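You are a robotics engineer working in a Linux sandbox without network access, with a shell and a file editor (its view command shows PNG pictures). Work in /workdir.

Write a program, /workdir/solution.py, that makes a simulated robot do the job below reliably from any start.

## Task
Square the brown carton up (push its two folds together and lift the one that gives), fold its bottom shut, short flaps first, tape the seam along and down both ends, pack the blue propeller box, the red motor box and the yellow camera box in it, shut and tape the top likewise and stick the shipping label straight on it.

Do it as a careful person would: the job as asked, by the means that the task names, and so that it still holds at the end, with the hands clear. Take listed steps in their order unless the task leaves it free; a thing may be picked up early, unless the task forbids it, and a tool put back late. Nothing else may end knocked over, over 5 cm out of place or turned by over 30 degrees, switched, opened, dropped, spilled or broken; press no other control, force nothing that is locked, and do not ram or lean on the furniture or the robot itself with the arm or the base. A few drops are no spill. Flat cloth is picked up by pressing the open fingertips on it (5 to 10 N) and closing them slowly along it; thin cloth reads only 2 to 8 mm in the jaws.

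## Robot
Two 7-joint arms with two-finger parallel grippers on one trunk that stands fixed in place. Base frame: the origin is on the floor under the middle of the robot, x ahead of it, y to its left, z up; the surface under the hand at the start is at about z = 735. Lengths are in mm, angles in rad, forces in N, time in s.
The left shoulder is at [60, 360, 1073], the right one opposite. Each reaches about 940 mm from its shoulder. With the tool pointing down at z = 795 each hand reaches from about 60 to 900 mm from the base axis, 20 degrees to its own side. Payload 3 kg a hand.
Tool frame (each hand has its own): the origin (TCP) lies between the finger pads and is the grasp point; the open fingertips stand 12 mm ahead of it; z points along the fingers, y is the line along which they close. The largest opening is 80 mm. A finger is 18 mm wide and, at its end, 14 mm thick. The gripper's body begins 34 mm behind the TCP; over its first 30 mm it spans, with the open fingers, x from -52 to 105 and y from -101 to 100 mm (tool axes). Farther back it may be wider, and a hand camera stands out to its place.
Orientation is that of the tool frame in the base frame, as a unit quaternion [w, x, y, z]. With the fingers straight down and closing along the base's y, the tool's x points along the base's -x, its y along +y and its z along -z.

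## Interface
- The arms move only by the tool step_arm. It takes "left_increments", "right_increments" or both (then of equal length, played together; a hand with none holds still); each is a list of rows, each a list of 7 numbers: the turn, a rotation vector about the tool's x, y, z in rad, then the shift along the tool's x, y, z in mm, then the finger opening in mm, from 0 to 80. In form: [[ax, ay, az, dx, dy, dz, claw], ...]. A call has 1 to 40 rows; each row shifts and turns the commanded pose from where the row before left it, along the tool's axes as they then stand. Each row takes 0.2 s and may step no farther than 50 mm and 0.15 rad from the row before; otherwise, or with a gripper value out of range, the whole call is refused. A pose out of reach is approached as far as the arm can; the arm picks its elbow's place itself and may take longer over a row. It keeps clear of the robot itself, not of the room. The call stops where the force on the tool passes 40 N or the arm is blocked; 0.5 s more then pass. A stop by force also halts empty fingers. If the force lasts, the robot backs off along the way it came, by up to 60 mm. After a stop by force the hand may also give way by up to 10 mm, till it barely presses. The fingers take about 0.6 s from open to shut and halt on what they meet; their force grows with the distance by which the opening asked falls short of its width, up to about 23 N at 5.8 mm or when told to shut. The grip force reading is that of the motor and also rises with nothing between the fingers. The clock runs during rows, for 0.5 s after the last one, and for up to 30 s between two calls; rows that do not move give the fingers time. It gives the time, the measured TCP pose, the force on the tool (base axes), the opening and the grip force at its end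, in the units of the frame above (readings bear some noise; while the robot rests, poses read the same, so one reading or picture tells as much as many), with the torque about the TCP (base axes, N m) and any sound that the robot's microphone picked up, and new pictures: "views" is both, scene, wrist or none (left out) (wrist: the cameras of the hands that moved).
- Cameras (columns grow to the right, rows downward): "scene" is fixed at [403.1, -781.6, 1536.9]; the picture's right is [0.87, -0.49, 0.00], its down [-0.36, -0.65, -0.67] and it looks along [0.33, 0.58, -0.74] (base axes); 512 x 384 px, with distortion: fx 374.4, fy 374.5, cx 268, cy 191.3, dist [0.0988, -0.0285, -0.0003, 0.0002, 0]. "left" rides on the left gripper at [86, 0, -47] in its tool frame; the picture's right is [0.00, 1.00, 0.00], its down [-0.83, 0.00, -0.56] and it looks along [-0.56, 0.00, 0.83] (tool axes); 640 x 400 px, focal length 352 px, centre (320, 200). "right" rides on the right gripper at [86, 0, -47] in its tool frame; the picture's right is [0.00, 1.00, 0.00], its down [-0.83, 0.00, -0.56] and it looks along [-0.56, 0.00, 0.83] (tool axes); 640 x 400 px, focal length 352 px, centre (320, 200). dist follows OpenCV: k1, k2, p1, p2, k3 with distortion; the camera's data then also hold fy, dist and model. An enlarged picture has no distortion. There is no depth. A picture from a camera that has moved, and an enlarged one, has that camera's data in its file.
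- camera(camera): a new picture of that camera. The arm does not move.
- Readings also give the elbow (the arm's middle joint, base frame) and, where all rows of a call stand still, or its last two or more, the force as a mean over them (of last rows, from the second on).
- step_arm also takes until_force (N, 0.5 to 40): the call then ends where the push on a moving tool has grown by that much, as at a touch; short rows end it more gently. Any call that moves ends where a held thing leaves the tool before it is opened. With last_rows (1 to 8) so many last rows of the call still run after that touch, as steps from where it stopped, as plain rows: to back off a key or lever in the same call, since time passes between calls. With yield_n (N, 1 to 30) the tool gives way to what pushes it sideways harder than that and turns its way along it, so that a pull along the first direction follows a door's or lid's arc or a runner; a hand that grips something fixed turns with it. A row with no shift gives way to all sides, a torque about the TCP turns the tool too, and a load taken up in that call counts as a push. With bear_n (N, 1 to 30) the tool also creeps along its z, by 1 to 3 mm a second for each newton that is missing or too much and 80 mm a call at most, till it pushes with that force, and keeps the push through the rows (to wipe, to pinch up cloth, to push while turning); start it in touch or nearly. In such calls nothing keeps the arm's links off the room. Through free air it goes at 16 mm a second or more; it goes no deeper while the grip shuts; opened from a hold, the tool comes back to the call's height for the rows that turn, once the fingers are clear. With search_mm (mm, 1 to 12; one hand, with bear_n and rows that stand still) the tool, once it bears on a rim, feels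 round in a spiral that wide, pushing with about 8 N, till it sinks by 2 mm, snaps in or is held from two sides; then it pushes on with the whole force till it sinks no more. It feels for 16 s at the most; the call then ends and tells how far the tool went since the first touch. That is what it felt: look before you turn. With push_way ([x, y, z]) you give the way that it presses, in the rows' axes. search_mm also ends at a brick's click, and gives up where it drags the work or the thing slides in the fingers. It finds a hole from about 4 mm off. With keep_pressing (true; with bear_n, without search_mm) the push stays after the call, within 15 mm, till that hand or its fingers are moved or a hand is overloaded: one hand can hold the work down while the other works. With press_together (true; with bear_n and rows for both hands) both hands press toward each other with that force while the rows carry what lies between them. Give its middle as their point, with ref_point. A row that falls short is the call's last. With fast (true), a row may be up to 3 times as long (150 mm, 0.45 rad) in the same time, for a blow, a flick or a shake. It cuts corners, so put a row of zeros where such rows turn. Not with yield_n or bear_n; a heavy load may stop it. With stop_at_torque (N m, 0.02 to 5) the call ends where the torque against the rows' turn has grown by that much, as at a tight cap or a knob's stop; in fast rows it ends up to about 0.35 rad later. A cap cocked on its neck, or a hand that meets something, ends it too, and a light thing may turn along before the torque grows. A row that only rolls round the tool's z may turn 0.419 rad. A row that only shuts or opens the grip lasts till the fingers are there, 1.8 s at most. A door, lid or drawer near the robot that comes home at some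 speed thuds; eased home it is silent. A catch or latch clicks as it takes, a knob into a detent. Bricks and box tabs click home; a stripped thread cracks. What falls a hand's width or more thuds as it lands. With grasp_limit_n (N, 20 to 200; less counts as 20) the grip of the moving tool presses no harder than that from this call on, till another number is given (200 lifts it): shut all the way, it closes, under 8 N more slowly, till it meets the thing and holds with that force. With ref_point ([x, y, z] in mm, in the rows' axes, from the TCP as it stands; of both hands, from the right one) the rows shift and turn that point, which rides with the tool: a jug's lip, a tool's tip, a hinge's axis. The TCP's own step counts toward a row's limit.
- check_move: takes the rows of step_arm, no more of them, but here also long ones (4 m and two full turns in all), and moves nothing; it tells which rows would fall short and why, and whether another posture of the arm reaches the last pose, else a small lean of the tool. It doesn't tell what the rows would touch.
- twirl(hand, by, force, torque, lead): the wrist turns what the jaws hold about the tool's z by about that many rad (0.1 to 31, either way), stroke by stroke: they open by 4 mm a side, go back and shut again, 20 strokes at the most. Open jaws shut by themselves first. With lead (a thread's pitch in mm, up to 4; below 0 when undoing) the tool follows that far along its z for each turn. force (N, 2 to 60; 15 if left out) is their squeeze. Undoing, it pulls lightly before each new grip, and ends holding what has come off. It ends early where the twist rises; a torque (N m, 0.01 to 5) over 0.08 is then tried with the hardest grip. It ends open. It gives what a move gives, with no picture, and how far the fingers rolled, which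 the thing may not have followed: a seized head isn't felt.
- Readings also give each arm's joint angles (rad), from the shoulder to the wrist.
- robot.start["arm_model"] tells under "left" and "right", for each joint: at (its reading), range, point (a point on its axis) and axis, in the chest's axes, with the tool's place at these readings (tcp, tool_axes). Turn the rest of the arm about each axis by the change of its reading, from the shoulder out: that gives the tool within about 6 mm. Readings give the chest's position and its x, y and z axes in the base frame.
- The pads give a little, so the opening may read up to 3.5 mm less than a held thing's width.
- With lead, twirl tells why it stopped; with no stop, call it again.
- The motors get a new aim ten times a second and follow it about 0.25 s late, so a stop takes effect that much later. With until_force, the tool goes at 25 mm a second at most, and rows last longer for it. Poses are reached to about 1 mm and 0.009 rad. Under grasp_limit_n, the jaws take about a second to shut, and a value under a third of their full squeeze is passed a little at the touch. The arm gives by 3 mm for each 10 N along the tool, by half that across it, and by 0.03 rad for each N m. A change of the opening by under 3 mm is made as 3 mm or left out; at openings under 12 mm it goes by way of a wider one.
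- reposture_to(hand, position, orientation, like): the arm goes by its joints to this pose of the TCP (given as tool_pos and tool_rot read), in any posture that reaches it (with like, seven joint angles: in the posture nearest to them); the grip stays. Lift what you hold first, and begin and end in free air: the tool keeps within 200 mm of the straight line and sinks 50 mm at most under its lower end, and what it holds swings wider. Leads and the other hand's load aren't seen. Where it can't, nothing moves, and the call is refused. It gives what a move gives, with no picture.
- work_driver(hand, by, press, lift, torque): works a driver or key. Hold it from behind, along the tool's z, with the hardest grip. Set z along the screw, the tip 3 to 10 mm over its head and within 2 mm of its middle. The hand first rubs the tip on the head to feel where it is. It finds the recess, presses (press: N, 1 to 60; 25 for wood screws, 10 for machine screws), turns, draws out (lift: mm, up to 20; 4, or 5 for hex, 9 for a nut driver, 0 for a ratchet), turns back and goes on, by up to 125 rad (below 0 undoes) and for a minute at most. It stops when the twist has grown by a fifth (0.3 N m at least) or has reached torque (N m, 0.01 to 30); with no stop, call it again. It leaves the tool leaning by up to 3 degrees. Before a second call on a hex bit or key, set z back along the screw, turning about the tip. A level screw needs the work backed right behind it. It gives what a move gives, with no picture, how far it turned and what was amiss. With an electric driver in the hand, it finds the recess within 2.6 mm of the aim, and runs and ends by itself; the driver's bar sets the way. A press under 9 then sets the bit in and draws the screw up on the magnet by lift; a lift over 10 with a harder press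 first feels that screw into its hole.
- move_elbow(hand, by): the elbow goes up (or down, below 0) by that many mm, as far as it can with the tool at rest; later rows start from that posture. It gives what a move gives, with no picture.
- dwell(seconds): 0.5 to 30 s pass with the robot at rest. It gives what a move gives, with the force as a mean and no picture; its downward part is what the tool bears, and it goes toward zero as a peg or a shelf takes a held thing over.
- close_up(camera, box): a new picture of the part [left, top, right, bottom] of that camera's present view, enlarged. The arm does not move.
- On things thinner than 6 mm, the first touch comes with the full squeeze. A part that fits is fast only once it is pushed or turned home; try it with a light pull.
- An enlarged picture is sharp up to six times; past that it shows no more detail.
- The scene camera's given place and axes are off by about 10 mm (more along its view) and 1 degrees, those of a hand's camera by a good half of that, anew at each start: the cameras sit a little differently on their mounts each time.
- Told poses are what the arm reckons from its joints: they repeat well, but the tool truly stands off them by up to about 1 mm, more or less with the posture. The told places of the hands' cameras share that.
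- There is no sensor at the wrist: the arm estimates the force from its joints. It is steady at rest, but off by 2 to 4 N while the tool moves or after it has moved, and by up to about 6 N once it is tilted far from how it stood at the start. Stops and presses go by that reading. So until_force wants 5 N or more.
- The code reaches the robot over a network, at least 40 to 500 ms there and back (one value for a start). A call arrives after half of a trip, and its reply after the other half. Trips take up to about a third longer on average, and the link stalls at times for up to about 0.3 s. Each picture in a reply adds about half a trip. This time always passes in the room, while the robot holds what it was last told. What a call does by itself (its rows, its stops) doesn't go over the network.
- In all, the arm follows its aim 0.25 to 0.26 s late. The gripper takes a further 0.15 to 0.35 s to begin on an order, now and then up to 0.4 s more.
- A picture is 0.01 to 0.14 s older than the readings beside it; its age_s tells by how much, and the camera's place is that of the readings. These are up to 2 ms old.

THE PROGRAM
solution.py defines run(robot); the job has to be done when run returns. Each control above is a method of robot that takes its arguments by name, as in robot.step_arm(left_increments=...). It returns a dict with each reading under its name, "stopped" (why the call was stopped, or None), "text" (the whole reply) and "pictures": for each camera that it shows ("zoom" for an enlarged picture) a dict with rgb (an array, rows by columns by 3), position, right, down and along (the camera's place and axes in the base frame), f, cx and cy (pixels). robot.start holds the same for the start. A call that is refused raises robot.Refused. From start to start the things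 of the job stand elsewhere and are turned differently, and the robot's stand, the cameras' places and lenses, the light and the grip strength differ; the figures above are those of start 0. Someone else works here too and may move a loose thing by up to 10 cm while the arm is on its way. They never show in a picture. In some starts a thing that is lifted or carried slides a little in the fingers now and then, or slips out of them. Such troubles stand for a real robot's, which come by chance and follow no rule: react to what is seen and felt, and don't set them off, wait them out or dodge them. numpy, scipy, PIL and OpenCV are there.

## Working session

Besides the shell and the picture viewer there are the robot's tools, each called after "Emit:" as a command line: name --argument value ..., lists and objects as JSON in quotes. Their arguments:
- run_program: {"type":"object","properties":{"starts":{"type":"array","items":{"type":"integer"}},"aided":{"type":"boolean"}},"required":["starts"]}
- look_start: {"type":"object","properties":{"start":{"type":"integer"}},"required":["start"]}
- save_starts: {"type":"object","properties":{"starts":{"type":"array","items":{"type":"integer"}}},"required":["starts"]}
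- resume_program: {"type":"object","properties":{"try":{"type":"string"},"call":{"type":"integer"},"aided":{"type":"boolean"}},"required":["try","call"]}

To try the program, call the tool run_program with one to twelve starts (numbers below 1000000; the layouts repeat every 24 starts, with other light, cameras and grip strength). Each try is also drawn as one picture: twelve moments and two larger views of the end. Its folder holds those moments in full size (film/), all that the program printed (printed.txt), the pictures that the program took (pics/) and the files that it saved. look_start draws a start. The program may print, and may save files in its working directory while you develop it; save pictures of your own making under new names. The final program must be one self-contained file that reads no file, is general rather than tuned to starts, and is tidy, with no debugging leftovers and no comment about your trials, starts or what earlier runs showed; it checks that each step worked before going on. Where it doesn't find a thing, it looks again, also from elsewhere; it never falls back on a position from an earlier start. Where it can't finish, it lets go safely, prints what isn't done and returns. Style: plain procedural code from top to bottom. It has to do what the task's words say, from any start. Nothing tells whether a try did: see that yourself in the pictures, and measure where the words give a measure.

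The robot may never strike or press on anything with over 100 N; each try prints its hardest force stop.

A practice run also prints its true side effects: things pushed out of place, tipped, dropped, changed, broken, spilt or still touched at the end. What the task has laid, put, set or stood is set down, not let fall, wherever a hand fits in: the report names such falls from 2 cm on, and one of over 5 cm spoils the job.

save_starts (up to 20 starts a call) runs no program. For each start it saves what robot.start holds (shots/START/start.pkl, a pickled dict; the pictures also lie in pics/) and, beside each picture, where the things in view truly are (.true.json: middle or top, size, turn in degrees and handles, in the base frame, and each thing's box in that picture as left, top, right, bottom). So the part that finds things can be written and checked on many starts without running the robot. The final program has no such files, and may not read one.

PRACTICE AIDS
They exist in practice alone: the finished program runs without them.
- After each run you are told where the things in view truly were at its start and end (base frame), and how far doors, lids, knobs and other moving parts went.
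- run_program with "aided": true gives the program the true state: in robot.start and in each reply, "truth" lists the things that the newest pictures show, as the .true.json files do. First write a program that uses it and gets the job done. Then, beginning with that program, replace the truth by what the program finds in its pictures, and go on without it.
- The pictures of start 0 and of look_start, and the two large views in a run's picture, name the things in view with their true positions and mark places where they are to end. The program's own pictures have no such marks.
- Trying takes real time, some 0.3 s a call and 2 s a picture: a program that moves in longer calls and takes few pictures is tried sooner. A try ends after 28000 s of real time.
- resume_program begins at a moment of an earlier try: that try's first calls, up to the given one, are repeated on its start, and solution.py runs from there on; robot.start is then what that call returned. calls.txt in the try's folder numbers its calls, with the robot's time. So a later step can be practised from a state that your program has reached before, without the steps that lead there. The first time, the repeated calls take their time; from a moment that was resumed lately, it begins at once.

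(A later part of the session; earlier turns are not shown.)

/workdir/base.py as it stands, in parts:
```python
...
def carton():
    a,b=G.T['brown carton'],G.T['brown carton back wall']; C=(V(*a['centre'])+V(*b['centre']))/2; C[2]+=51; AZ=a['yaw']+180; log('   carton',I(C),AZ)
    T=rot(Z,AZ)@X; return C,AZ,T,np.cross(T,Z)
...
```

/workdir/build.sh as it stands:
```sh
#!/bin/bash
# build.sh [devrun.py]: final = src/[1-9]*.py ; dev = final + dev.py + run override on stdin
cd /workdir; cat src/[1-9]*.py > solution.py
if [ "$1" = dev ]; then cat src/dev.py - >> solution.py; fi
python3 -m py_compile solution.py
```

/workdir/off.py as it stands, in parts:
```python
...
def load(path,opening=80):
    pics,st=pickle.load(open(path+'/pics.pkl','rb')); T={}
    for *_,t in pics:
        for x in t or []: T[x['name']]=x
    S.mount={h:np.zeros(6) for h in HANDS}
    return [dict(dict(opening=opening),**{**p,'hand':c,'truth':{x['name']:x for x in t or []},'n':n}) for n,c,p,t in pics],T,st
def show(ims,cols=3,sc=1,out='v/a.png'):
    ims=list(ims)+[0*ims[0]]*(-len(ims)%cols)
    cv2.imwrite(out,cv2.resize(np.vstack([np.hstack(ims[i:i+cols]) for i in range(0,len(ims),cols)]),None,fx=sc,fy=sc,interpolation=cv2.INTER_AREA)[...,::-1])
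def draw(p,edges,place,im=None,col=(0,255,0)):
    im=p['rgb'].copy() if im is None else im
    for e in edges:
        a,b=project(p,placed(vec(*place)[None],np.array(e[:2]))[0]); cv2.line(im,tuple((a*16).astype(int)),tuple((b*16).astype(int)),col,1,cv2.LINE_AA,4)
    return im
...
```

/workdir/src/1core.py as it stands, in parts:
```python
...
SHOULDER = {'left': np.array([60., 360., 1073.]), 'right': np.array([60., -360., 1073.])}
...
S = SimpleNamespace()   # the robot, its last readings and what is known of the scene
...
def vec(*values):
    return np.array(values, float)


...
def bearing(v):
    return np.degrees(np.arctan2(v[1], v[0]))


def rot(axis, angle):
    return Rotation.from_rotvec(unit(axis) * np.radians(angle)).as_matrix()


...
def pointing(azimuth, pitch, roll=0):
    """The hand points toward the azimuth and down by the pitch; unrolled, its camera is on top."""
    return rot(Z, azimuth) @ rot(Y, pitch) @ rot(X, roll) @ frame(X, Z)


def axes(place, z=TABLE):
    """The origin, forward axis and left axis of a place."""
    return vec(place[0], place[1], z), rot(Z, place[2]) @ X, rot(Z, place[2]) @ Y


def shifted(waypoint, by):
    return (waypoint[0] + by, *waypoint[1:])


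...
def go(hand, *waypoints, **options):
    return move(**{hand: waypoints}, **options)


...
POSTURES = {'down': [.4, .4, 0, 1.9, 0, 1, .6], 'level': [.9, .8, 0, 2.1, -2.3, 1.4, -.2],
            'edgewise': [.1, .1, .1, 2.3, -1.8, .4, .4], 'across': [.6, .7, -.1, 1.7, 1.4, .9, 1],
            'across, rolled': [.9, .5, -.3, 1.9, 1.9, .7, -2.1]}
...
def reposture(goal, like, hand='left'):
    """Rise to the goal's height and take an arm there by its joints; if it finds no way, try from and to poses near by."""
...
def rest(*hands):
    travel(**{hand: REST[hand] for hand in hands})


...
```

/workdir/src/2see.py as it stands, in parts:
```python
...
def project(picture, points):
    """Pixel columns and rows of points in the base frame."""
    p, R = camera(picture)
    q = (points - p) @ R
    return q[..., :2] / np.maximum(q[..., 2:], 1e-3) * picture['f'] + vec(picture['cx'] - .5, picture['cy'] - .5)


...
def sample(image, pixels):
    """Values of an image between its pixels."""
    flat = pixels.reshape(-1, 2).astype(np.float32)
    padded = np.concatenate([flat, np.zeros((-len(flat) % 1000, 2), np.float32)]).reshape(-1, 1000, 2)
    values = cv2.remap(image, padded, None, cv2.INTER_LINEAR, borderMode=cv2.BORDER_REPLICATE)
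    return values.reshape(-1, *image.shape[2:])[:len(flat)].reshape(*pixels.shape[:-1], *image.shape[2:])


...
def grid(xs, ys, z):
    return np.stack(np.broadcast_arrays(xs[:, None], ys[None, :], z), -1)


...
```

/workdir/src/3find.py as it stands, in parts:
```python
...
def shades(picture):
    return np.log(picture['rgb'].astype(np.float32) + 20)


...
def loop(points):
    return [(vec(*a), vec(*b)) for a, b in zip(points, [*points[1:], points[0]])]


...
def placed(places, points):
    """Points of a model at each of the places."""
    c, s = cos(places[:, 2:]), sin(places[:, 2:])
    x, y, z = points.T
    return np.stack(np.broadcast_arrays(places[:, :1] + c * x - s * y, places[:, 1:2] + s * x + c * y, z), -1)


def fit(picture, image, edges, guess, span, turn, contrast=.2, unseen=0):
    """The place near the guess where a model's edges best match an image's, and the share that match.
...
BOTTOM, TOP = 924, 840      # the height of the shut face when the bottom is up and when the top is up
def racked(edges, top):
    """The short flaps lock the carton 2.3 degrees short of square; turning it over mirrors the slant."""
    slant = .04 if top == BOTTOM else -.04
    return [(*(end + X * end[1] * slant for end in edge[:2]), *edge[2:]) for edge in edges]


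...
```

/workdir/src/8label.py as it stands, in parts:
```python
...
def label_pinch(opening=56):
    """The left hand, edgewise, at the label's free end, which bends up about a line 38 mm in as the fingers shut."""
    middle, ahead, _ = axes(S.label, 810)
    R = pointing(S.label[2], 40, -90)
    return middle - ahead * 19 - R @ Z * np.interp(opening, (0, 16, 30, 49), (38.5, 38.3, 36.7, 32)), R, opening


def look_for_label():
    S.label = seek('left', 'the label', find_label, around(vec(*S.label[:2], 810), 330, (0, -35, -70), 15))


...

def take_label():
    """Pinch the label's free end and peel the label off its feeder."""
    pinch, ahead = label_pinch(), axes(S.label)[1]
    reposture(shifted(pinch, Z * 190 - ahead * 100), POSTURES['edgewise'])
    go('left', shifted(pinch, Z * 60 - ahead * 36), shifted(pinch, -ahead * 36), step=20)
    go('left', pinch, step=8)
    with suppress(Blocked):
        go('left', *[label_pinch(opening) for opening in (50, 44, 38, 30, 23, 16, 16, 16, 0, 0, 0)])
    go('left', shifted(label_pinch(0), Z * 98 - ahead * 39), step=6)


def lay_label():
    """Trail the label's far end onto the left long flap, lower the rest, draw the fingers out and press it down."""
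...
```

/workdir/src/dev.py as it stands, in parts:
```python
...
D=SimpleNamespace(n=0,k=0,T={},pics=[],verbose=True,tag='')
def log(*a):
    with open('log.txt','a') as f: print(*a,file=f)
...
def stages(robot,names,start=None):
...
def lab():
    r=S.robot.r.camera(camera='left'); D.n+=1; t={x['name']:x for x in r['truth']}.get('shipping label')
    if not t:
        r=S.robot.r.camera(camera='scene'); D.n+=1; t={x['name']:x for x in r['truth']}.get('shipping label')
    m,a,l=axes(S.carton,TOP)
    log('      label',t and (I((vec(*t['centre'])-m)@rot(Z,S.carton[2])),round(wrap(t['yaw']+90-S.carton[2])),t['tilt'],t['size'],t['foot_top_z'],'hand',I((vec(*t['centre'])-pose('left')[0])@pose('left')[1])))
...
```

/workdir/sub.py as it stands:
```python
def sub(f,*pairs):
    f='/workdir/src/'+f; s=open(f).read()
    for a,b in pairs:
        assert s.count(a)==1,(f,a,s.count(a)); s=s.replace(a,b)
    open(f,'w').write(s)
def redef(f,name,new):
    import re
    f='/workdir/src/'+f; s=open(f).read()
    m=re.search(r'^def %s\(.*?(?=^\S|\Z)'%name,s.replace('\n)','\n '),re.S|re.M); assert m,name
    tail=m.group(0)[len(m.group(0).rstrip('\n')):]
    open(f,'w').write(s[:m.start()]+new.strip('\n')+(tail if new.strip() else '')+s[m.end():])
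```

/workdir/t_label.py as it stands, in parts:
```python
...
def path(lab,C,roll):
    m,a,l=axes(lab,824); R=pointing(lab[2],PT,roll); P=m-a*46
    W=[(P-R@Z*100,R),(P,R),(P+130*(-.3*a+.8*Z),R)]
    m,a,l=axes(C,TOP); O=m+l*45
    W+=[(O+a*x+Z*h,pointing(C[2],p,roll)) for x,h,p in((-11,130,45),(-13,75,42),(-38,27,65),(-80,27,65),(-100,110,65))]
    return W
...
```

```bash
cd /workdir; sed -n '/^== survey/,$p' runs/093_start13/log.txt | cut -c1-260
```

```text
== survey call 10 t=11
edge 558 end 498.0 blue (729,350,-81) [-0.2  0.5 -0.3] red (688,127,13) [-0.2 -0.3 -0.5] yellow (629,311,-20) [ 0.3  0.4 -0.3] label [0.6 1.3 0.7] gun (848,-420,3) [ 2.3  1.9 -0.5]
#11 r(519,-520,1091) e(-1,0,1) F(0,2,-1) g80  
#12 l(705,270,1023) e(0,1,1) F(1,1,-1) g80 [,0.2,0.2,-0.1,2.,-0.,,0.7,0.2]  
empty
#14 l(705,269,1023) e(0,0,1) F(1,1,0) g56 [,0.2,0.2,-0.1,2.,-0.,,0.7,0.2]  
#15 l(708,327,1020) e(4,57,-2) F(2,0,0) g56 [-0.6,0.4,0.5,1.9,-2.1,-0.3,-0.1]  
#16 l(764,302,1021) e(0,0,0) F(-1,1,0) g56 j6!0.11 [-0.2,0.6,0.1,1.5,-2.1,-0.5,0.2]  
#17 l(680,-35,1020) e(-84,-337,0) F(0,2,0) g56 [,0.5,0.4,0.1,1.8,-1.3,0.6,0.1]  
label
#18 l(704,269,1022) e(0,1,0) F(1,0,-1) g80 [,0.,,0.2,0.1,2.,-0.1,0.7,0.2]  
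#20 l(704,268,1022) e(0,0,0) F(0,0,-1) g56 [,0.,,0.2,0.1,2.,-0.1,0.7,0.2]  
#21 l(709,328,1021) e(5,60,-2) F(0,1,1) g56 [-0.7,0.5,0.5,1.8,-2.1,-0.3,0.,]  
#22 l(768,302,831) e(1,0,1) F(-1,1,0) g56 [-0.8,1.1,0.8,1.6,-2.3,0.,-0.2]  
#23 l(800,287,830) e(0,1,0) F(0,2,-1) g56 [-0.6,1.1,0.6,1.4,-2.2,-0.1,-0.2]  
#24 l(796,289,835) e(0,0,0) F(0,1,-1) g0 [-0.6,1.1,0.7,1.5,-2.2,-0.1,-0.2]  
#25 l(760,304,933) e(0,0,0) F(0,1,-2) g0 [-0.6,0.8,0.6,1.7,-2.1,-0.2,-0.2]  
      label ('(122,360,54)', -29, 51, [76.0, 114.0, 0.0], [851.0, 936.0], 'hand', '(-1,-8,51)')
#27 l(760,305,1021) e(0,0,1) F(1,2,-2) g0 j6!0.12 [-0.2,0.6,0.1,1.6,-2.1,-0.5,0.1]  
   refused reposture_to it found no way there; nothing moved
#28 l(760,304,1021) e(0,-1,1) F(0,2,-1) g0 [,0.,,0.5,-0.1,1.6,-2.1,-0.3,0.3]  
sign 1.0
#29 l(760,305,1022) e(0,0,2) F(0,2,1) g0 j6!0.01 [,1.1,1.2,-1.5,1.4,-2.4,-0.6,1.5]  
      label ('(127,403,149)', 11, 54, [76.0, 114.0, 0.0], [935.0, 1042.0], 'hand', '(-1,-8,53)')
   refused reposture_to it found no way there; nothing moved
#31 l(734,204,1021) e(54,239,1) F(0,2,0) g0 j5!0.01 [,1.1,1.,-1.2,1.3,-2.9,-0.6,1.9]  left hand out of reach, approached as far as the arm can: row 3 (row 3: joint 5, 6 at its end (1 is at the shoulder); short by 27.0 mm and 0.035 rad)
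FAIL OutOfReach('a pose is out of reach') [('ex', 1837), ('go', 157), ('move', 152)]
    q [ 1.14  1.04 -1.22  1.34 -2.86 -0.57  1.95] [ 0.53 -0.29 -0.81  2.23 -0.23  1.12 -0.16]
   snap s01
    T
```

```bash
cd /workdir; ls shots/1 shots/1/pics; python3 - <<'E'
import json,glob,numpy as np
for s in range(24):
    T={}
    for f in glob.glob(f'shots/{s}/pics/*.true.json'):
        d=json.load(open(f)); d=d if isinstance(d,list) else d.get('things',d)
        for t in d: T[t['name']]=t
    t=T.get('shipping label')
    if t:
        c=t['centre']; b=np.degrees(np.arctan2(c[1]-360,c[0]-60)); print(s,c[:2],t['yaw']+90,'rel %.0f'%(t['yaw']+90-b),end=' | ')
E
```

```text
shots/1:
pics
start.pkl

shots/1/pics:
000_left.json
000_left.png
000_left.true.json
000_right.json
000_right.png
000_right.true.json
000_scene.json
000_scene.png
000_scene.true.json
0 [878.0, 0.0] -36.0 rel -12 | 1 [793.0, 194.0] -29.0 rel -16 | 2 [827.0, 158.0] 4.0 rel 19 | 3 [905.0, 75.0] 10.0 rel 29 | 4 [889.0, 118.0] 26.0 rel 42 | 5 [846.0, 39.0] -13.0 rel 9 | 6 [797.0, 54.0] 24.0 rel 47 | 7 [820.0, 94.0] -8.0 rel 11 | 8 [805.0, 185.0] 0.0 rel 13 | 9 [831.0, 68.0] -11.0 rel 10 | 10 [790.0, 82.0] -6.0 rel 15 | 11 [875.0, -15.0] -23.0 rel 2 | 12 [809.0, -38.0] 16.0 rel 44 | 13 [839.0, 268.0] -25.0 rel -18 | 14 [869.0, 242.0] -9.0 rel -1 | 15 [855.0, 35.0] 0.0 rel 22 | 16 [834.0, 176.0] -3.0 rel 10 | 17 [857.0, 89.0] 0.0 rel 19 | 18 [836.0, 65.0] 14.0 rel 35 | 19 [752.0, 120.0] -7.0 rel 12 | 20 [814.0, 70.0] -17.0 rel 4 | 21 [755.0, 35.0] 0.0 rel 25 | 22 [805.0, 35.0] 0.0 rel 24 | 23 [824.0, 45.0] 3.0 rel 25 | 
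```

```bash
cd /workdir; python3 - <<'E'
from sub import *
sub('8label.py',("""    reposture(shifted(pinch, Z * 190 - ahead * 100), POSTURES['edgewise'])
    go('left', shifted(pinch, Z * 60 - ahead * 36), shifted(pinch, -ahead * 36), step=20)
""","""    turned_out = pointing(max(S.label[2], bearing(pinch[0] - SHOULDER['left']) + 25), 40, -90)     # the wrist bends left
    reposture((pinch[0] + Z * 150 - ahead * 80, turned_out, pinch[2]), POSTURES['edgewise'])
    go('left', shifted(pinch, Z * 60 - ahead * 36), shifted(pinch, -ahead * 36), step=20)
"""))
E
./build.sh dev <<'E'
def run(robot):
    def ex():
        D.q='left'
        rest('right'); look_for_label()
        S.carton=vec(694,-79,4)
        middle, ahead, left = axes(S.carton, TOP)
        goal=(middle + left * 45 + ahead * -11 + Z * 180, pointing(S.carton[2], 40, -90))
        take_label(); lab()
        reposture(goal,POSTURES['edgewise']); lab()
    stages(robot,['survey',ex])
E
```

```text
(no output)
```

Emit:
run_program --starts '[13]' --aided true

```text
start 13: the program ran to its end; ended at 51 s after 32 calls; force stops 0; side effects: order label is still touched; picture: runs/094_start13/film.png
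truly, at the start (base frame, mm): brown carton middle [655.0, -108.0, 737.0], turned -82.0 degrees; blue propeller box middle [729.0, 350.0, 750.0], turned 99.0 degrees; brown carton inside top [611.0, -114.0, 823.0], turned -82.0 degrees; red motor box middle [688.0, 127.0, 752.0], turned -167.0 degrees; yellow camera box middle [629.0, 311.0, 752.0], turned 160.0 degrees; shipping label middle [839.0, 268.0, 810.0], turned -115.0 degrees; brown carton front bottom flap middle [562.0, -120.0, 737.0], turned to 0.0 degrees (shut 90.0, open 0.0); brown carton left bottom flap middle [561.0, -85.0, 744.0], turned to 0.0 degrees (shut 90.0, open 0.0); brown carton back bottom flap middle [584.0, -289.0, 747.0], turned to 0.0 degrees (shut 90.0, open 0.0); brown carton left wall middle [650.0, -73.0, 744.0], turned to 2.0 degrees (shut 90.0, open 0.0); brown carton back wall middle [677.0, -277.0, 747.0], turned to 178.0 degrees (shut 90.0, open 0.0); brown carton left top flap middle [740.0, -62.0, 744.0], turned to 0.0 degrees (shut 90.0, open 0.0); brown carton front top flap middle [748.0, -96.0, 737.0], turned to 0.0 degrees (shut 90.0, open 0.0); brown carton back top flap middle [770.0, -264.0, 747.0], turned to 0.0 degrees (shut 90.0, open 0.0); label feeder middle [863.0, 257.0, 772.0], turned -115.0 degrees
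truly, at the end (base frame, mm): brown carton middle [655.0, -108.0, 737.0], turned -82.0 degrees; blue propeller box middle [729.0, 350.0, 750.0], turned 99.0 degrees; brown carton inside top [611.0, -114.0, 823.0], turned -82.0 degrees; red motor box middle [688.0, 127.0, 752.0], turned -167.0 degrees; yellow camera box middle [629.0, 311.0, 752.0], turned 160.0 degrees; shipping label middle [733.0, -45.0, 1031.0], turned -108.0 degrees; brown carton left top flap middle [740.0, -62.0, 744.0], turned to 0.0 degrees (shut 90.0, open 0.0); brown carton left wall middle [650.0, -73.0, 744.0], turned to 2.0 degrees (shut 90.0, open 0.0); brown carton front top flap middle [748.0, -96.0, 737.0], turned to 0.0 degrees (shut 90.0, open 0.0); brown carton left bottom flap middle [561.0, -85.0, 744.0], turned to 0.0 degrees (shut 90.0, open 0.0); brown carton front bottom flap middle [562.0, -120.0, 737.0], turned to 0.0 degrees (shut 90.0, open 0.0); brown carton right bottom flap middle [593.0, -323.0, 740.0], turned to -0.0 degrees (shut 90.0, open 0.0); brown carton back top flap middle [770.0, -264.0, 747.0], turned to 0.0 degrees (shut 90.0, open 0.0); brown carton back wall middle [677.0, -277.0, 747.0], turned to 178.0 degrees (shut 90.0, open 0.0); brown carton back bottom flap middle [584.0, -289.0, 747.0], turned to 0.0 degrees (shut 90.0, open 0.0); brown carton right wall middle [682.0, -312.0, 740.0], turned to 2.0 degrees (shut 90.0, open 0.0)
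truly, parts that move: brown carton front bottom flap turns from 90 (shut) to 0 (open) degrees: 0 at the start, 0 to 0 on the way, 0 at the end; brown carton left bottom flap turns from 90 (shut) to 0 (open) degrees: 0 at the start, 0 to 0 on the way, 0 at the end; brown carton back bottom flap turns from 90 (shut) to 0 (open) degrees: 0 at the start, 0 to 0 on the way, 0 at the end; brown carton left wall turns from 90 (shut) to 0 (open) degrees: 2 at the start, 2 to 2 on the way, 2 at the end; brown carton back wall turns from 90 (shut) to 0 (open) degrees: 178 at the start, 178 to 178 on the way, 178 at the end; brown carton left top flap turns from 90 (shut) to 0 (open) degrees: 0 at the start, 0 to 0 on the way, 0 at the end; brown carton front top flap turns from 90 (shut) to 0 (open) degrees: 0 at the start, 0 to 0 on the way, 0 at the end; brown carton back top flap turns from 90 (shut) to 0 (open) degrees: 0 at the start, 0 to 0 on the way, 0 at the end
```

```bash
cd /workdir; sed -n '/^== survey/,$p' runs/094_start13/log.txt | tail -n +3 | cut -c1-200
```

```text
#11 r(519,-520,1092) e(-1,0,2) F(0,1,-1) g80  
#12 r(521,-520,1089) e(1,0,-1) F(0,1,0) g80  
#13 l(705,269,1023) e(0,-1,1) F(0,1,0) g80 [,0.2,0.2,-0.1,2.,-0.,,0.7,0.2]  
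#15 l(705,269,1023) e(0,-1,1) F(0,1,0) g56 [,0.2,0.2,-0.1,2.,-0.,,0.7,0.2]  
#16 l(727,320,981) e(23,50,-41) F(-1,2,1) g56 [-0.1,0.3,0.1,2.,-1.7,0.3,0.4]  
#17 l(767,300,831) e(0,-1,0) F(1,2,0) g56 [-0.7,1.,,0.7,1.5,-2.6,-0.,,0.1]  
#18 l(799,286,830) e(-1,-1,-1) F(0,1,-1) g56 [-0.5,1.1,0.6,1.4,-2.4,-0.1,0.1]  
#19 l(795,288,835) e(0,-1,0) F(1,1,1) g0 [-0.5,1.1,0.6,1.4,-2.4,-0.1,0.1]  
#20 l(759,304,933) e(-1,0,0) F(2,1,0) g0 [-0.6,0.8,0.6,1.6,-2.3,-0.2,0.1]  
      label ('(124,360,50)', -28, 51, [76.0, 114.0, 0.0], [847.0, 933.0], 'hand', '(0,-8,56)')
#22 l(759,306,1021) e(0,1,1) F(0,1,-1) g0 [-0.3,0.6,0.2,1.6,-2.3,-0.4,0.3]  
   refused reposture_to it found no way there; nothing moved
#23 l(760,305,1020) e(0,0,0) F(0,2,-1) g0 [-0.3,0.6,0.2,1.6,-2.3,-0.4,0.3]  
   refused reposture_to it found no way there; nothing moved
#24 l(737,135,1033) e(0,0,1) F(0,2,-2) g0 [,0.3,0.5,-0.2,1.5,-2.3,-0.3,0.6]  
   refused reposture_to it found no way there; nothing moved
#25 l(680,-35,1082) e(0,0,2) F(0,1,-2) g0 j6!0.05 [,1.,,0.7,-0.8,1.3,-2.5,-0.5,1.3]  
   refused reposture_to it found no way there; nothing moved
#26 l(704,-35,1091) e(-46,0,-19) F(0,2,-1) g0 j6!-0.00 [,0.8,0.7,-0.5,1.,-2.8,-0.6,1.6]  left hand out of reach, approached as far as the arm can: row 1 (row 1: joint 5, 6 at its end (1 is at the shou
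#27 l(697,-34,1075) e(17,1,55) F(0,2,0) g0 j5!-0.01 [,1.,,0.8,-0.6,1.1,-2.9,-0.6,1.8]  left hand out of reach, approached as far as the arm can: row 2 (row 2: joint 5, 6 at its end (1 is at the should
FAIL OutOfReach('a pose is out of reach') [('ex', 1820), ('reposture', 215), ('go', 157), ('move', 152)]
    q [ 0.97  0.76 -0.63  1.07 -2.88 -0.57  1.78] [ 0.54 -0.28 -0.81  2.23 -0.23  1.12 -0.15]
   snap s01
    T
```

```bash
cd /workdir; python3 - <<'E'
from sub import *
sub('8label.py',("""    turned_out = pointing(max(S.label[2], bearing(pinch[0] - SHOULDER['left']) + 25), 40, -90)     # the wrist bends left
    reposture((pinch[0] + Z * 150 - ahead * 80, turned_out, pinch[2]), POSTURES['edgewise'])
""","""    reposture(shifted(pinch, Z * 190 - ahead * 100), POSTURES['edgewise'])
"""),
("""    go('left', shifted(label_pinch(0), Z * 98 - ahead * 39), step=6)
""","""    go('left', shifted(label_pinch(0), Z * 98 - ahead * 39), step=6)
    go('left', shifted(S.aim['left'], Z * 35), step=20)
    bend_wrist(.45)
"""),
("""def take_label():""","""def bend_wrist(least):
    \"\"\"Turn the left hand about its sixth joint alone, if that joint reads less than this many rad.\"\"\"
    for attempt in range(3):
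        (p, R), (bend, roll) = S.aim['left'], np.degrees(S.now['left_joint angles'][5:])
        if bend > np.degrees(least) - 8:
            return
        axis, pivot = R @ rot(Z, roll) @ Y, p + R @ rot(Z, roll) @ vec(88, 0, -207)
        turns = [rot(axis, angle) for angle in np.linspace(0, np.degrees(least) - bend, 6)[1:]]
        go('left', *[(pivot + Q @ (p - pivot), Q @ R) for Q in turns], step=25)


def take_label():"""))
E
./build.sh dev <<'E'
def run(robot):
    def ex():
        D.q='left'
        rest('right'); look_for_label()
        S.carton=vec(694,-79,4)
        middle, ahead, left = axes(S.carton, TOP)
        goal=(middle + left * 45 + ahead * -11 + Z * 180, pointing(S.carton[2], 40, -90))
        take_label(); lab()
        reposture(goal,POSTURES['edgewise']); lab()
    stages(robot,['survey',ex])
E
```

```text
(no output)
```

Emit:
run_program --starts '[13]' --aided true

```text
start 13: the program ran to its end; ended at 52 s after 25 calls; force stops 0; side effects: order label is still touched; picture: runs/095_start13/film.png
truly, at the start (base frame, mm): brown carton middle [655.0, -108.0, 737.0], turned -82.0 degrees; blue propeller box middle [729.0, 350.0, 750.0], turned 99.0 degrees; brown carton inside top [611.0, -114.0, 823.0], turned -82.0 degrees; red motor box middle [688.0, 127.0, 752.0], turned -167.0 degrees; yellow camera box middle [629.0, 311.0, 752.0], turned 160.0 degrees; shipping label middle [839.0, 268.0, 810.0], turned -115.0 degrees; brown carton front bottom flap middle [562.0, -120.0, 737.0], turned to 0.0 degrees (shut 90.0, open 0.0); brown carton left bottom flap middle [561.0, -85.0, 744.0], turned to 0.0 degrees (shut 90.0, open 0.0); brown carton back bottom flap middle [584.0, -289.0, 747.0],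 turned to 0.0 degrees (shut 90.0, open 0.0); brown carton left wall middle [650.0, -73.0, 744.0], turned to 2.0 degrees (shut 90.0, open 0.0); brown carton back wall middle [677.0, -277.0, 747.0], turned to 178.0 degrees (shut 90.0, open 0.0); brown carton left top flap middle [740.0, -62.0, 744.0], turned to 0.0 degrees (shut 90.0, open 0.0); brown carton front top flap middle [748.0, -96.0, 737.0], turned to 0.0 degrees (shut 90.0, open 0.0); brown carton back top flap middle [770.0, -264.0, 747.0], turned to 0.0 degrees (shut 90.0, open 0.0); label feeder middle [863.0, 257.0, 772.0], turned -115.0 degrees
truly, at the end (base frame, mm): brown carton middle [655.0, -108.0, 737.0], turned -82.0 degrees; blue propeller box middle [729.0, 350.0, 750.0], turned 99.0 degrees; brown carton inside top [611.0, -114.0, 823.0], turned -82.0 degrees; red motor box middle [688.0, 127.0, 752.0], turned -167.0 degrees; yellow camera box middle [629.0, 311.0, 752.0], turned 160.0 degrees; shipping label middle [718.0, -34.0, 977.0], turned -86.0 degrees; brown carton left wall middle [650.0, -73.0, 744.0], turned to 2.0 degrees (shut 90.0, open 0.0); brown carton left top flap middle [740.0, -62.0, 744.0], turned to 0.0 degrees (shut 90.0, open 0.0); brown carton front top flap middle [748.0, -96.0, 737.0], turned to 0.0 degrees (shut 90.0, open 0.0); brown carton left bottom flap middle [561.0, -85.0, 744.0], turned to 0.0 degrees (shut 90.0, open 0.0); brown carton front bottom flap middle [562.0, -120.0, 737.0], turned to 0.0 degrees (shut 90.0, open 0.0); brown carton back wall middle [677.0, -277.0, 747.0], turned to 178.0 degrees (shut 90.0, open 0.0); brown carton back top flap middle [770.0, -264.0, 747.0], turned to 0.0 degrees (shut 90.0, open 0.0); brown carton back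 bottom flap middle [584.0, -289.0, 747.0], turned to 0.0 degrees (shut 90.0, open 0.0); brown carton right wall middle [682.0, -312.0, 740.0], turned to 2.0 degrees (shut 90.0, open 0.0); brown carton right top flap middle [771.0, -300.0, 740.0], turned to -0.0 degrees (shut 90.0, open 0.0)
truly, parts that move: brown carton front bottom flap turns from 90 (shut) to 0 (open) degrees: 0 at the start, 0 to 0 on the way, 0 at the end; brown carton left bottom flap turns from 90 (shut) to 0 (open) degrees: 0 at the start, 0 to 0 on the way, 0 at the end; brown carton back bottom flap turns from 90 (shut) to 0 (open) degrees: 0 at the start, 0 to 0 on the way, 0 at the end; brown carton left wall turns from 90 (shut) to 0 (open) degrees: 2 at the start, 2 to 2 on the way, 2 at the end; brown carton back wall turns from 90 (shut) to 0 (open) degrees: 178 at the start, 178 to 178 on the way, 178 at the end; brown carton left top flap turns from 90 (shut) to 0 (open) degrees: 0 at the start, 0 to 0 on the way, 0 at the end; brown carton front top flap turns from 90 (shut) to 0 (open) degrees: 0 at the start, 0 to 0 on the way, 0 at the end; brown carton back top flap turns from 90 (shut) to 0 (open) degrees: 0 at the start, 0 to 0 on the way, 0 at the end
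```

```bash
cd /workdir; sed -n '/^== survey/,$p' runs/095_start13/log.txt | tail -n +6 | cut -c1-200
```

```text
#15 l(708,327,1021) e(4,58,-1) F(-1,1,0) g56 [-0.6,0.5,0.5,1.8,-2.1,-0.3,-0.,]  
#16 l(767,302,831) e(0,1,0) F(-1,1,-1) g56 [-0.8,1.1,0.8,1.6,-2.3,0.,-0.2]  
#17 l(800,287,831) e(0,1,0) F(1,1,-1) g56 [-0.6,1.1,0.7,1.5,-2.1,-0.,-0.3]  
#18 l(796,288,835) e(1,0,0) F(4,0,0) g0 [-0.6,1.1,0.7,1.5,-2.2,-0.,-0.3]  
#19 l(759,304,934) e(0,0,1) F(-1,1,0) g0 [-0.6,0.8,0.6,1.7,-2.1,-0.2,-0.2]  
#20 l(760,304,969) e(0,0,1) F(0,2,-2) g0 [-0.5,0.7,0.4,1.7,-2.,-0.3,-0.1]  
#21 l(820,452,952) e(1,1,1) F(0,2,2) g0 [-0.4,0.6,0.3,1.7,-2.,,0.4,-0.1]  
      label ('(202,540,75)', 4, 53, [76.0, 114.0, 0.0], [862.0, 967.0], 'hand', '(-1,-8,57)')
#23 l(820,451,1021) e(1,0,1) F(0,2,1) g0 [-0.4,0.5,0.3,1.7,-1.8,0.4,-0.3]  
#24 l(680,-35,1020) e(-139,-486,0) F(0,2,1) g0 [,0.5,0.4,0.1,1.8,-1.3,0.6,0.1]  
      label ('(27,43,137)', 0, 51, [76.0, 114.0, 0.0], [934.0, 1019.0], 'hand', '(-2,-9,57)')
```

```bash
cd /workdir
cat > /tmp/sf.py <<'E'
import sys; sys.path.insert(0,'/workdir')
from off import *
import re
def folded(top): return racked([(vec(s*38,-80,top-4),vec(s*38,80,top-4)) for s in (-1,1)],top)
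def upright(top):
    return racked([e for s in (-1,1) for e in loop([(s * 121.5, y, top + z) for y, z in ((-83, -1), (-83, 81), (83, 81), (83, -1))])[:3]],top)
ims=[]
for R in sorted(glob.glob('runs/090_*')+glob.glob('runs/089_*')):
    L=open(R+'/log.txt').read(); M=dict((a,int(b)) for a,b in re.findall(r'== (\w+) call (\d+)',L))
    P,T,st=load(R); vars(S).update(st); out=[R[5:]]
    looks=[];n=0
    for l in L.split('\n'):
        if l.startswith('#'): n=int(l.split()[0][1:])
        m=re.match(r'\s+look q\S+ n(\d) \((.*?)\)',l)
        if m: looks.append((n+1,vec(*m.group(2).split(','))))
    B=[x for x in looks if M['square_carton']<x[0]<M['fold_bottom']][:1]
    Tp=[x for x in looks if M['pack_boxes']<x[0]<M.get('fold_top',0)]
    for (n,c),top,nm in [(b,BOTTOM,'B') for b in B]+[(t,TOP,'T%d'%k) for k,t in enumerate(Tp)]:
        p=[p for p in P if p['n']==n]
        if not p: continue
        p=p[0]
        out.append('%s f%.2f u%.2f'%(nm,fit(p,shades(p),folded(top),c,8,2)[1],fit(p,shades(p),upright(top),c,4,1)[1]))
        if R.endswith(('start5','start19')): ims.append(draw(p,folded(top),c))
    print(*out,sep=' | ')
show(ims,4,.6)
E
python3 /tmp/sf.py
```

```text
089_start2 | B f0.47 u0.46 | T0 f0.39 u0.89 | T1 f0.50 u0.19 | T2 f0.49 u0.20
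089_start8 | B f0.47 u0.50 | T0 f0.35 u0.92 | T1 f0.49 u0.12 | T2 f0.49 u0.12
090_start1 | B f0.45 u0.42 | T0 f0.37 u0.92 | T1 f0.49 u0.19 | T2 f0.49 u0.05
090_start10 | B f0.44 u0.46 | T0 f0.36 u0.90 | T1 f0.48 u0.22 | T2 f0.49 u0.21
090_start11 | B f0.43 u0.35
090_start12 | B f0.45 u0.39 | T0 f0.38 u0.86 | T1 f0.49 u0.12 | T2 f0.49 u0.22
090_start13 | B f0.47 u0.41 | T0 f0.35 u0.92 | T1 f0.49 u0.17 | T2 f0.50 u0.12
090_start15 | B f0.51 u0.38 | T0 f0.36 u0.87 | T1 f0.49 u0.21 | T2 f0.49 u0.04
090_start19 | B f0.47 u0.45 | T0 f0.39 u0.93 | T1 f0.48 u0.12 | T2 f0.48 u0.24
090_start21 | B f0.42 u0.40 | T0 f0.35 u0.85 | T1 f0.49 u0.12 | T2 f0.49 u0.21
090_start5 | B f0.45 u0.46 | T0 f0.35 u0.81 | T1 f0.48 u0.17 | T2 f0.48 u0.10
090_start6 | B f0.46 u0.51 | T0 f0.26 u0.92 | T1 f0.48 u0.24 | T2 f0.49 u0.10
090_start7 | B f0.44 u0.42 | T0 f0.38 u0.90 | T1 f0.48 u0.19 | T2 f0.48 u0.07
090_start9 | B f0.45 u0.46 | T0 f0.36 u0.78 | T1 f0.49 u0.12 | T2 f0.49 u0.06
```

View /workdir/v/a.png

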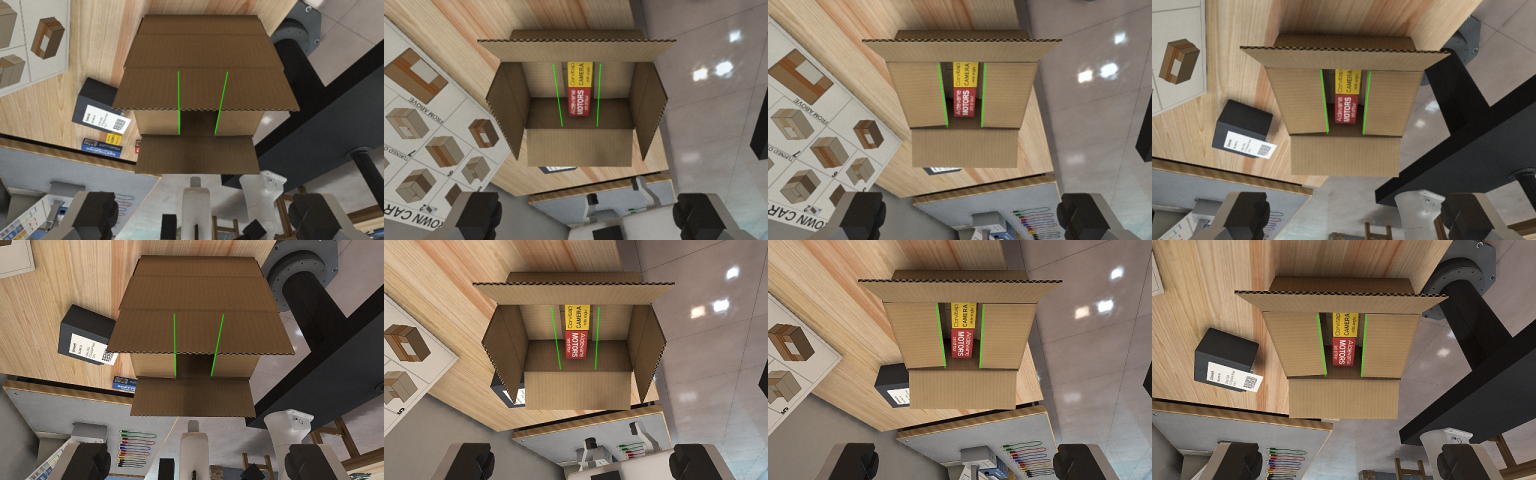

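```bash
cd /workdir; python3 - <<'E'
s=open('/tmp/sf.py').read()
s=s.replace("out.append('%s f%.2f u%.2f'%(nm,fit(p,shades(p),folded(top),c,8,2)[1],fit(p,shades(p),upright(top),c,4,1)[1]))",
"""pts=placed(c[None],grid(vec(-54,54,-26,26),np.arange(40,70,3.),top-4).reshape(-1,3))[0]
        li=sample(shades(p).mean(2),project(p,pts)).reshape(4,-1).mean(1); out.append('%s %s'%(nm,(li[:2]-li[2:]).round(2)))""")
s=s.replace("glob.glob('runs/089_*')","glob.glob('runs/089_*')+glob.glob('runs/087_*')").replace("M['square_carton']<x[0]<M['fold_bottom']","M.get('square_carton',999)<x[0]<M.get('fold_bottom',0)").replace("M['pack_boxes']","M.get('pack_boxes',999)")
open('/tmp/sf.py','w').write(s)
E
python3 /tmp/sf.py
```

```text
087_start10
087_start13 | B [0.79 0.66] | T0 [0.03 0.07] | T1 [0.7  0.67] | T2 [0.72 0.72]
087_start14 | B [0.89 0.73] | T0 [0.05 0.09] | T1 [0.77 0.86] | T2 [0.75 0.81]
087_start16 | B [0.75 0.79] | T0 [0.04 0.09] | T1 [0.8  0.88] | T2 [0.78 0.85]
087_start17 | B [0.64 0.7 ] | T0 [0.04 0.09] | T1 [0.68 0.77] | T2 [0.68 0.75]
087_start20 | B [0.64 0.87] | T0 [0.07 0.04] | T1 [0.75 0.88] | T2 [0.8  0.86]
087_start21
087_start22 | B [0.75 0.84] | T0 [0.03 0.1 ] | T1 [0.73 0.86] | T2 [0.82 0.83]
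087_start23 | B [0.65 0.79] | T0 [0.09 0.08] | T1 [0.77 0.87] | T2 [0.82 0.83]
087_start6
087_start8 | B [0.71 0.76] | T0 [0.07 0.1 ] | T1 [0.77 0.84] | T2 [0.8  0.86]
087_start9 | B [0.57 0.78] | T0 [0.03 0.07] | T1 [0.67 0.63] | T2 [0.74 0.73]
089_start2 | B [0.67 0.88] | T0 [0.1  0.08] | T1 [0.72 0.86] | T2 [0.83 0.89]
089_start8 | B [0.7  0.83] | T0 [0.08 0.09] | T1 [0.78 0.89] | T2 [0.75 0.87]
090_start1 | B [0.81 0.69] | T0 [0.09 0.08] | T1 [0.81 0.95] | T2 [0.7  0.82]
090_start10 | B [0.6  0.82] | T0 [-0.02  0.1 ] | T1 [0.72 0.75] | T2 [0.77 0.84]
090_start11 | B [0.71 0.69]
090_start12 | B [0.68 0.76] | T0 [0.06 0.1 ] | T1 [0.69 0.9 ] | T2 [0.77 0.9 ]
090_start13 | B [0.8  0.62] | T0 [0.01 0.08] | T1 [0.68 0.74] | T2 [0.71 0.69]
090_start15 | B [0.79 0.71] | T0 [0.01 0.1 ] | T1 [0.76 0.79] | T2 [0.77 0.8 ]
090_start19 | B [0.62 0.87] | T0 [0.07 0.07] | T1 [0.77 0.89] | T2 [0.84 0.91]
090_start21 | B [0.64 0.81] | T0 [0.07 0.08] | T1 [0.73 0.94] | T2 [0.81 0.93]
090_start5 | B [0.7  0.83] | T0 [0.03 0.07] | T1 [0.75 0.78] | T2 [0.77 0.83]
090_start6 | B [0.72 0.8 ] | T0 [0.07 0.09] | T1 [0.76 0.9 ] | T2 [0.78 0.83]
090_start7 | B [0.75 0.84] | T0 [0.09 0.08] | T1 [0.7 0.9] | T2 [0.8  0.84]
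090_start9 | B [0.54 0.64] | T0 [0.02 0.08] | T1 [0.66 0.68] | T2 [0.77 0.73]
```

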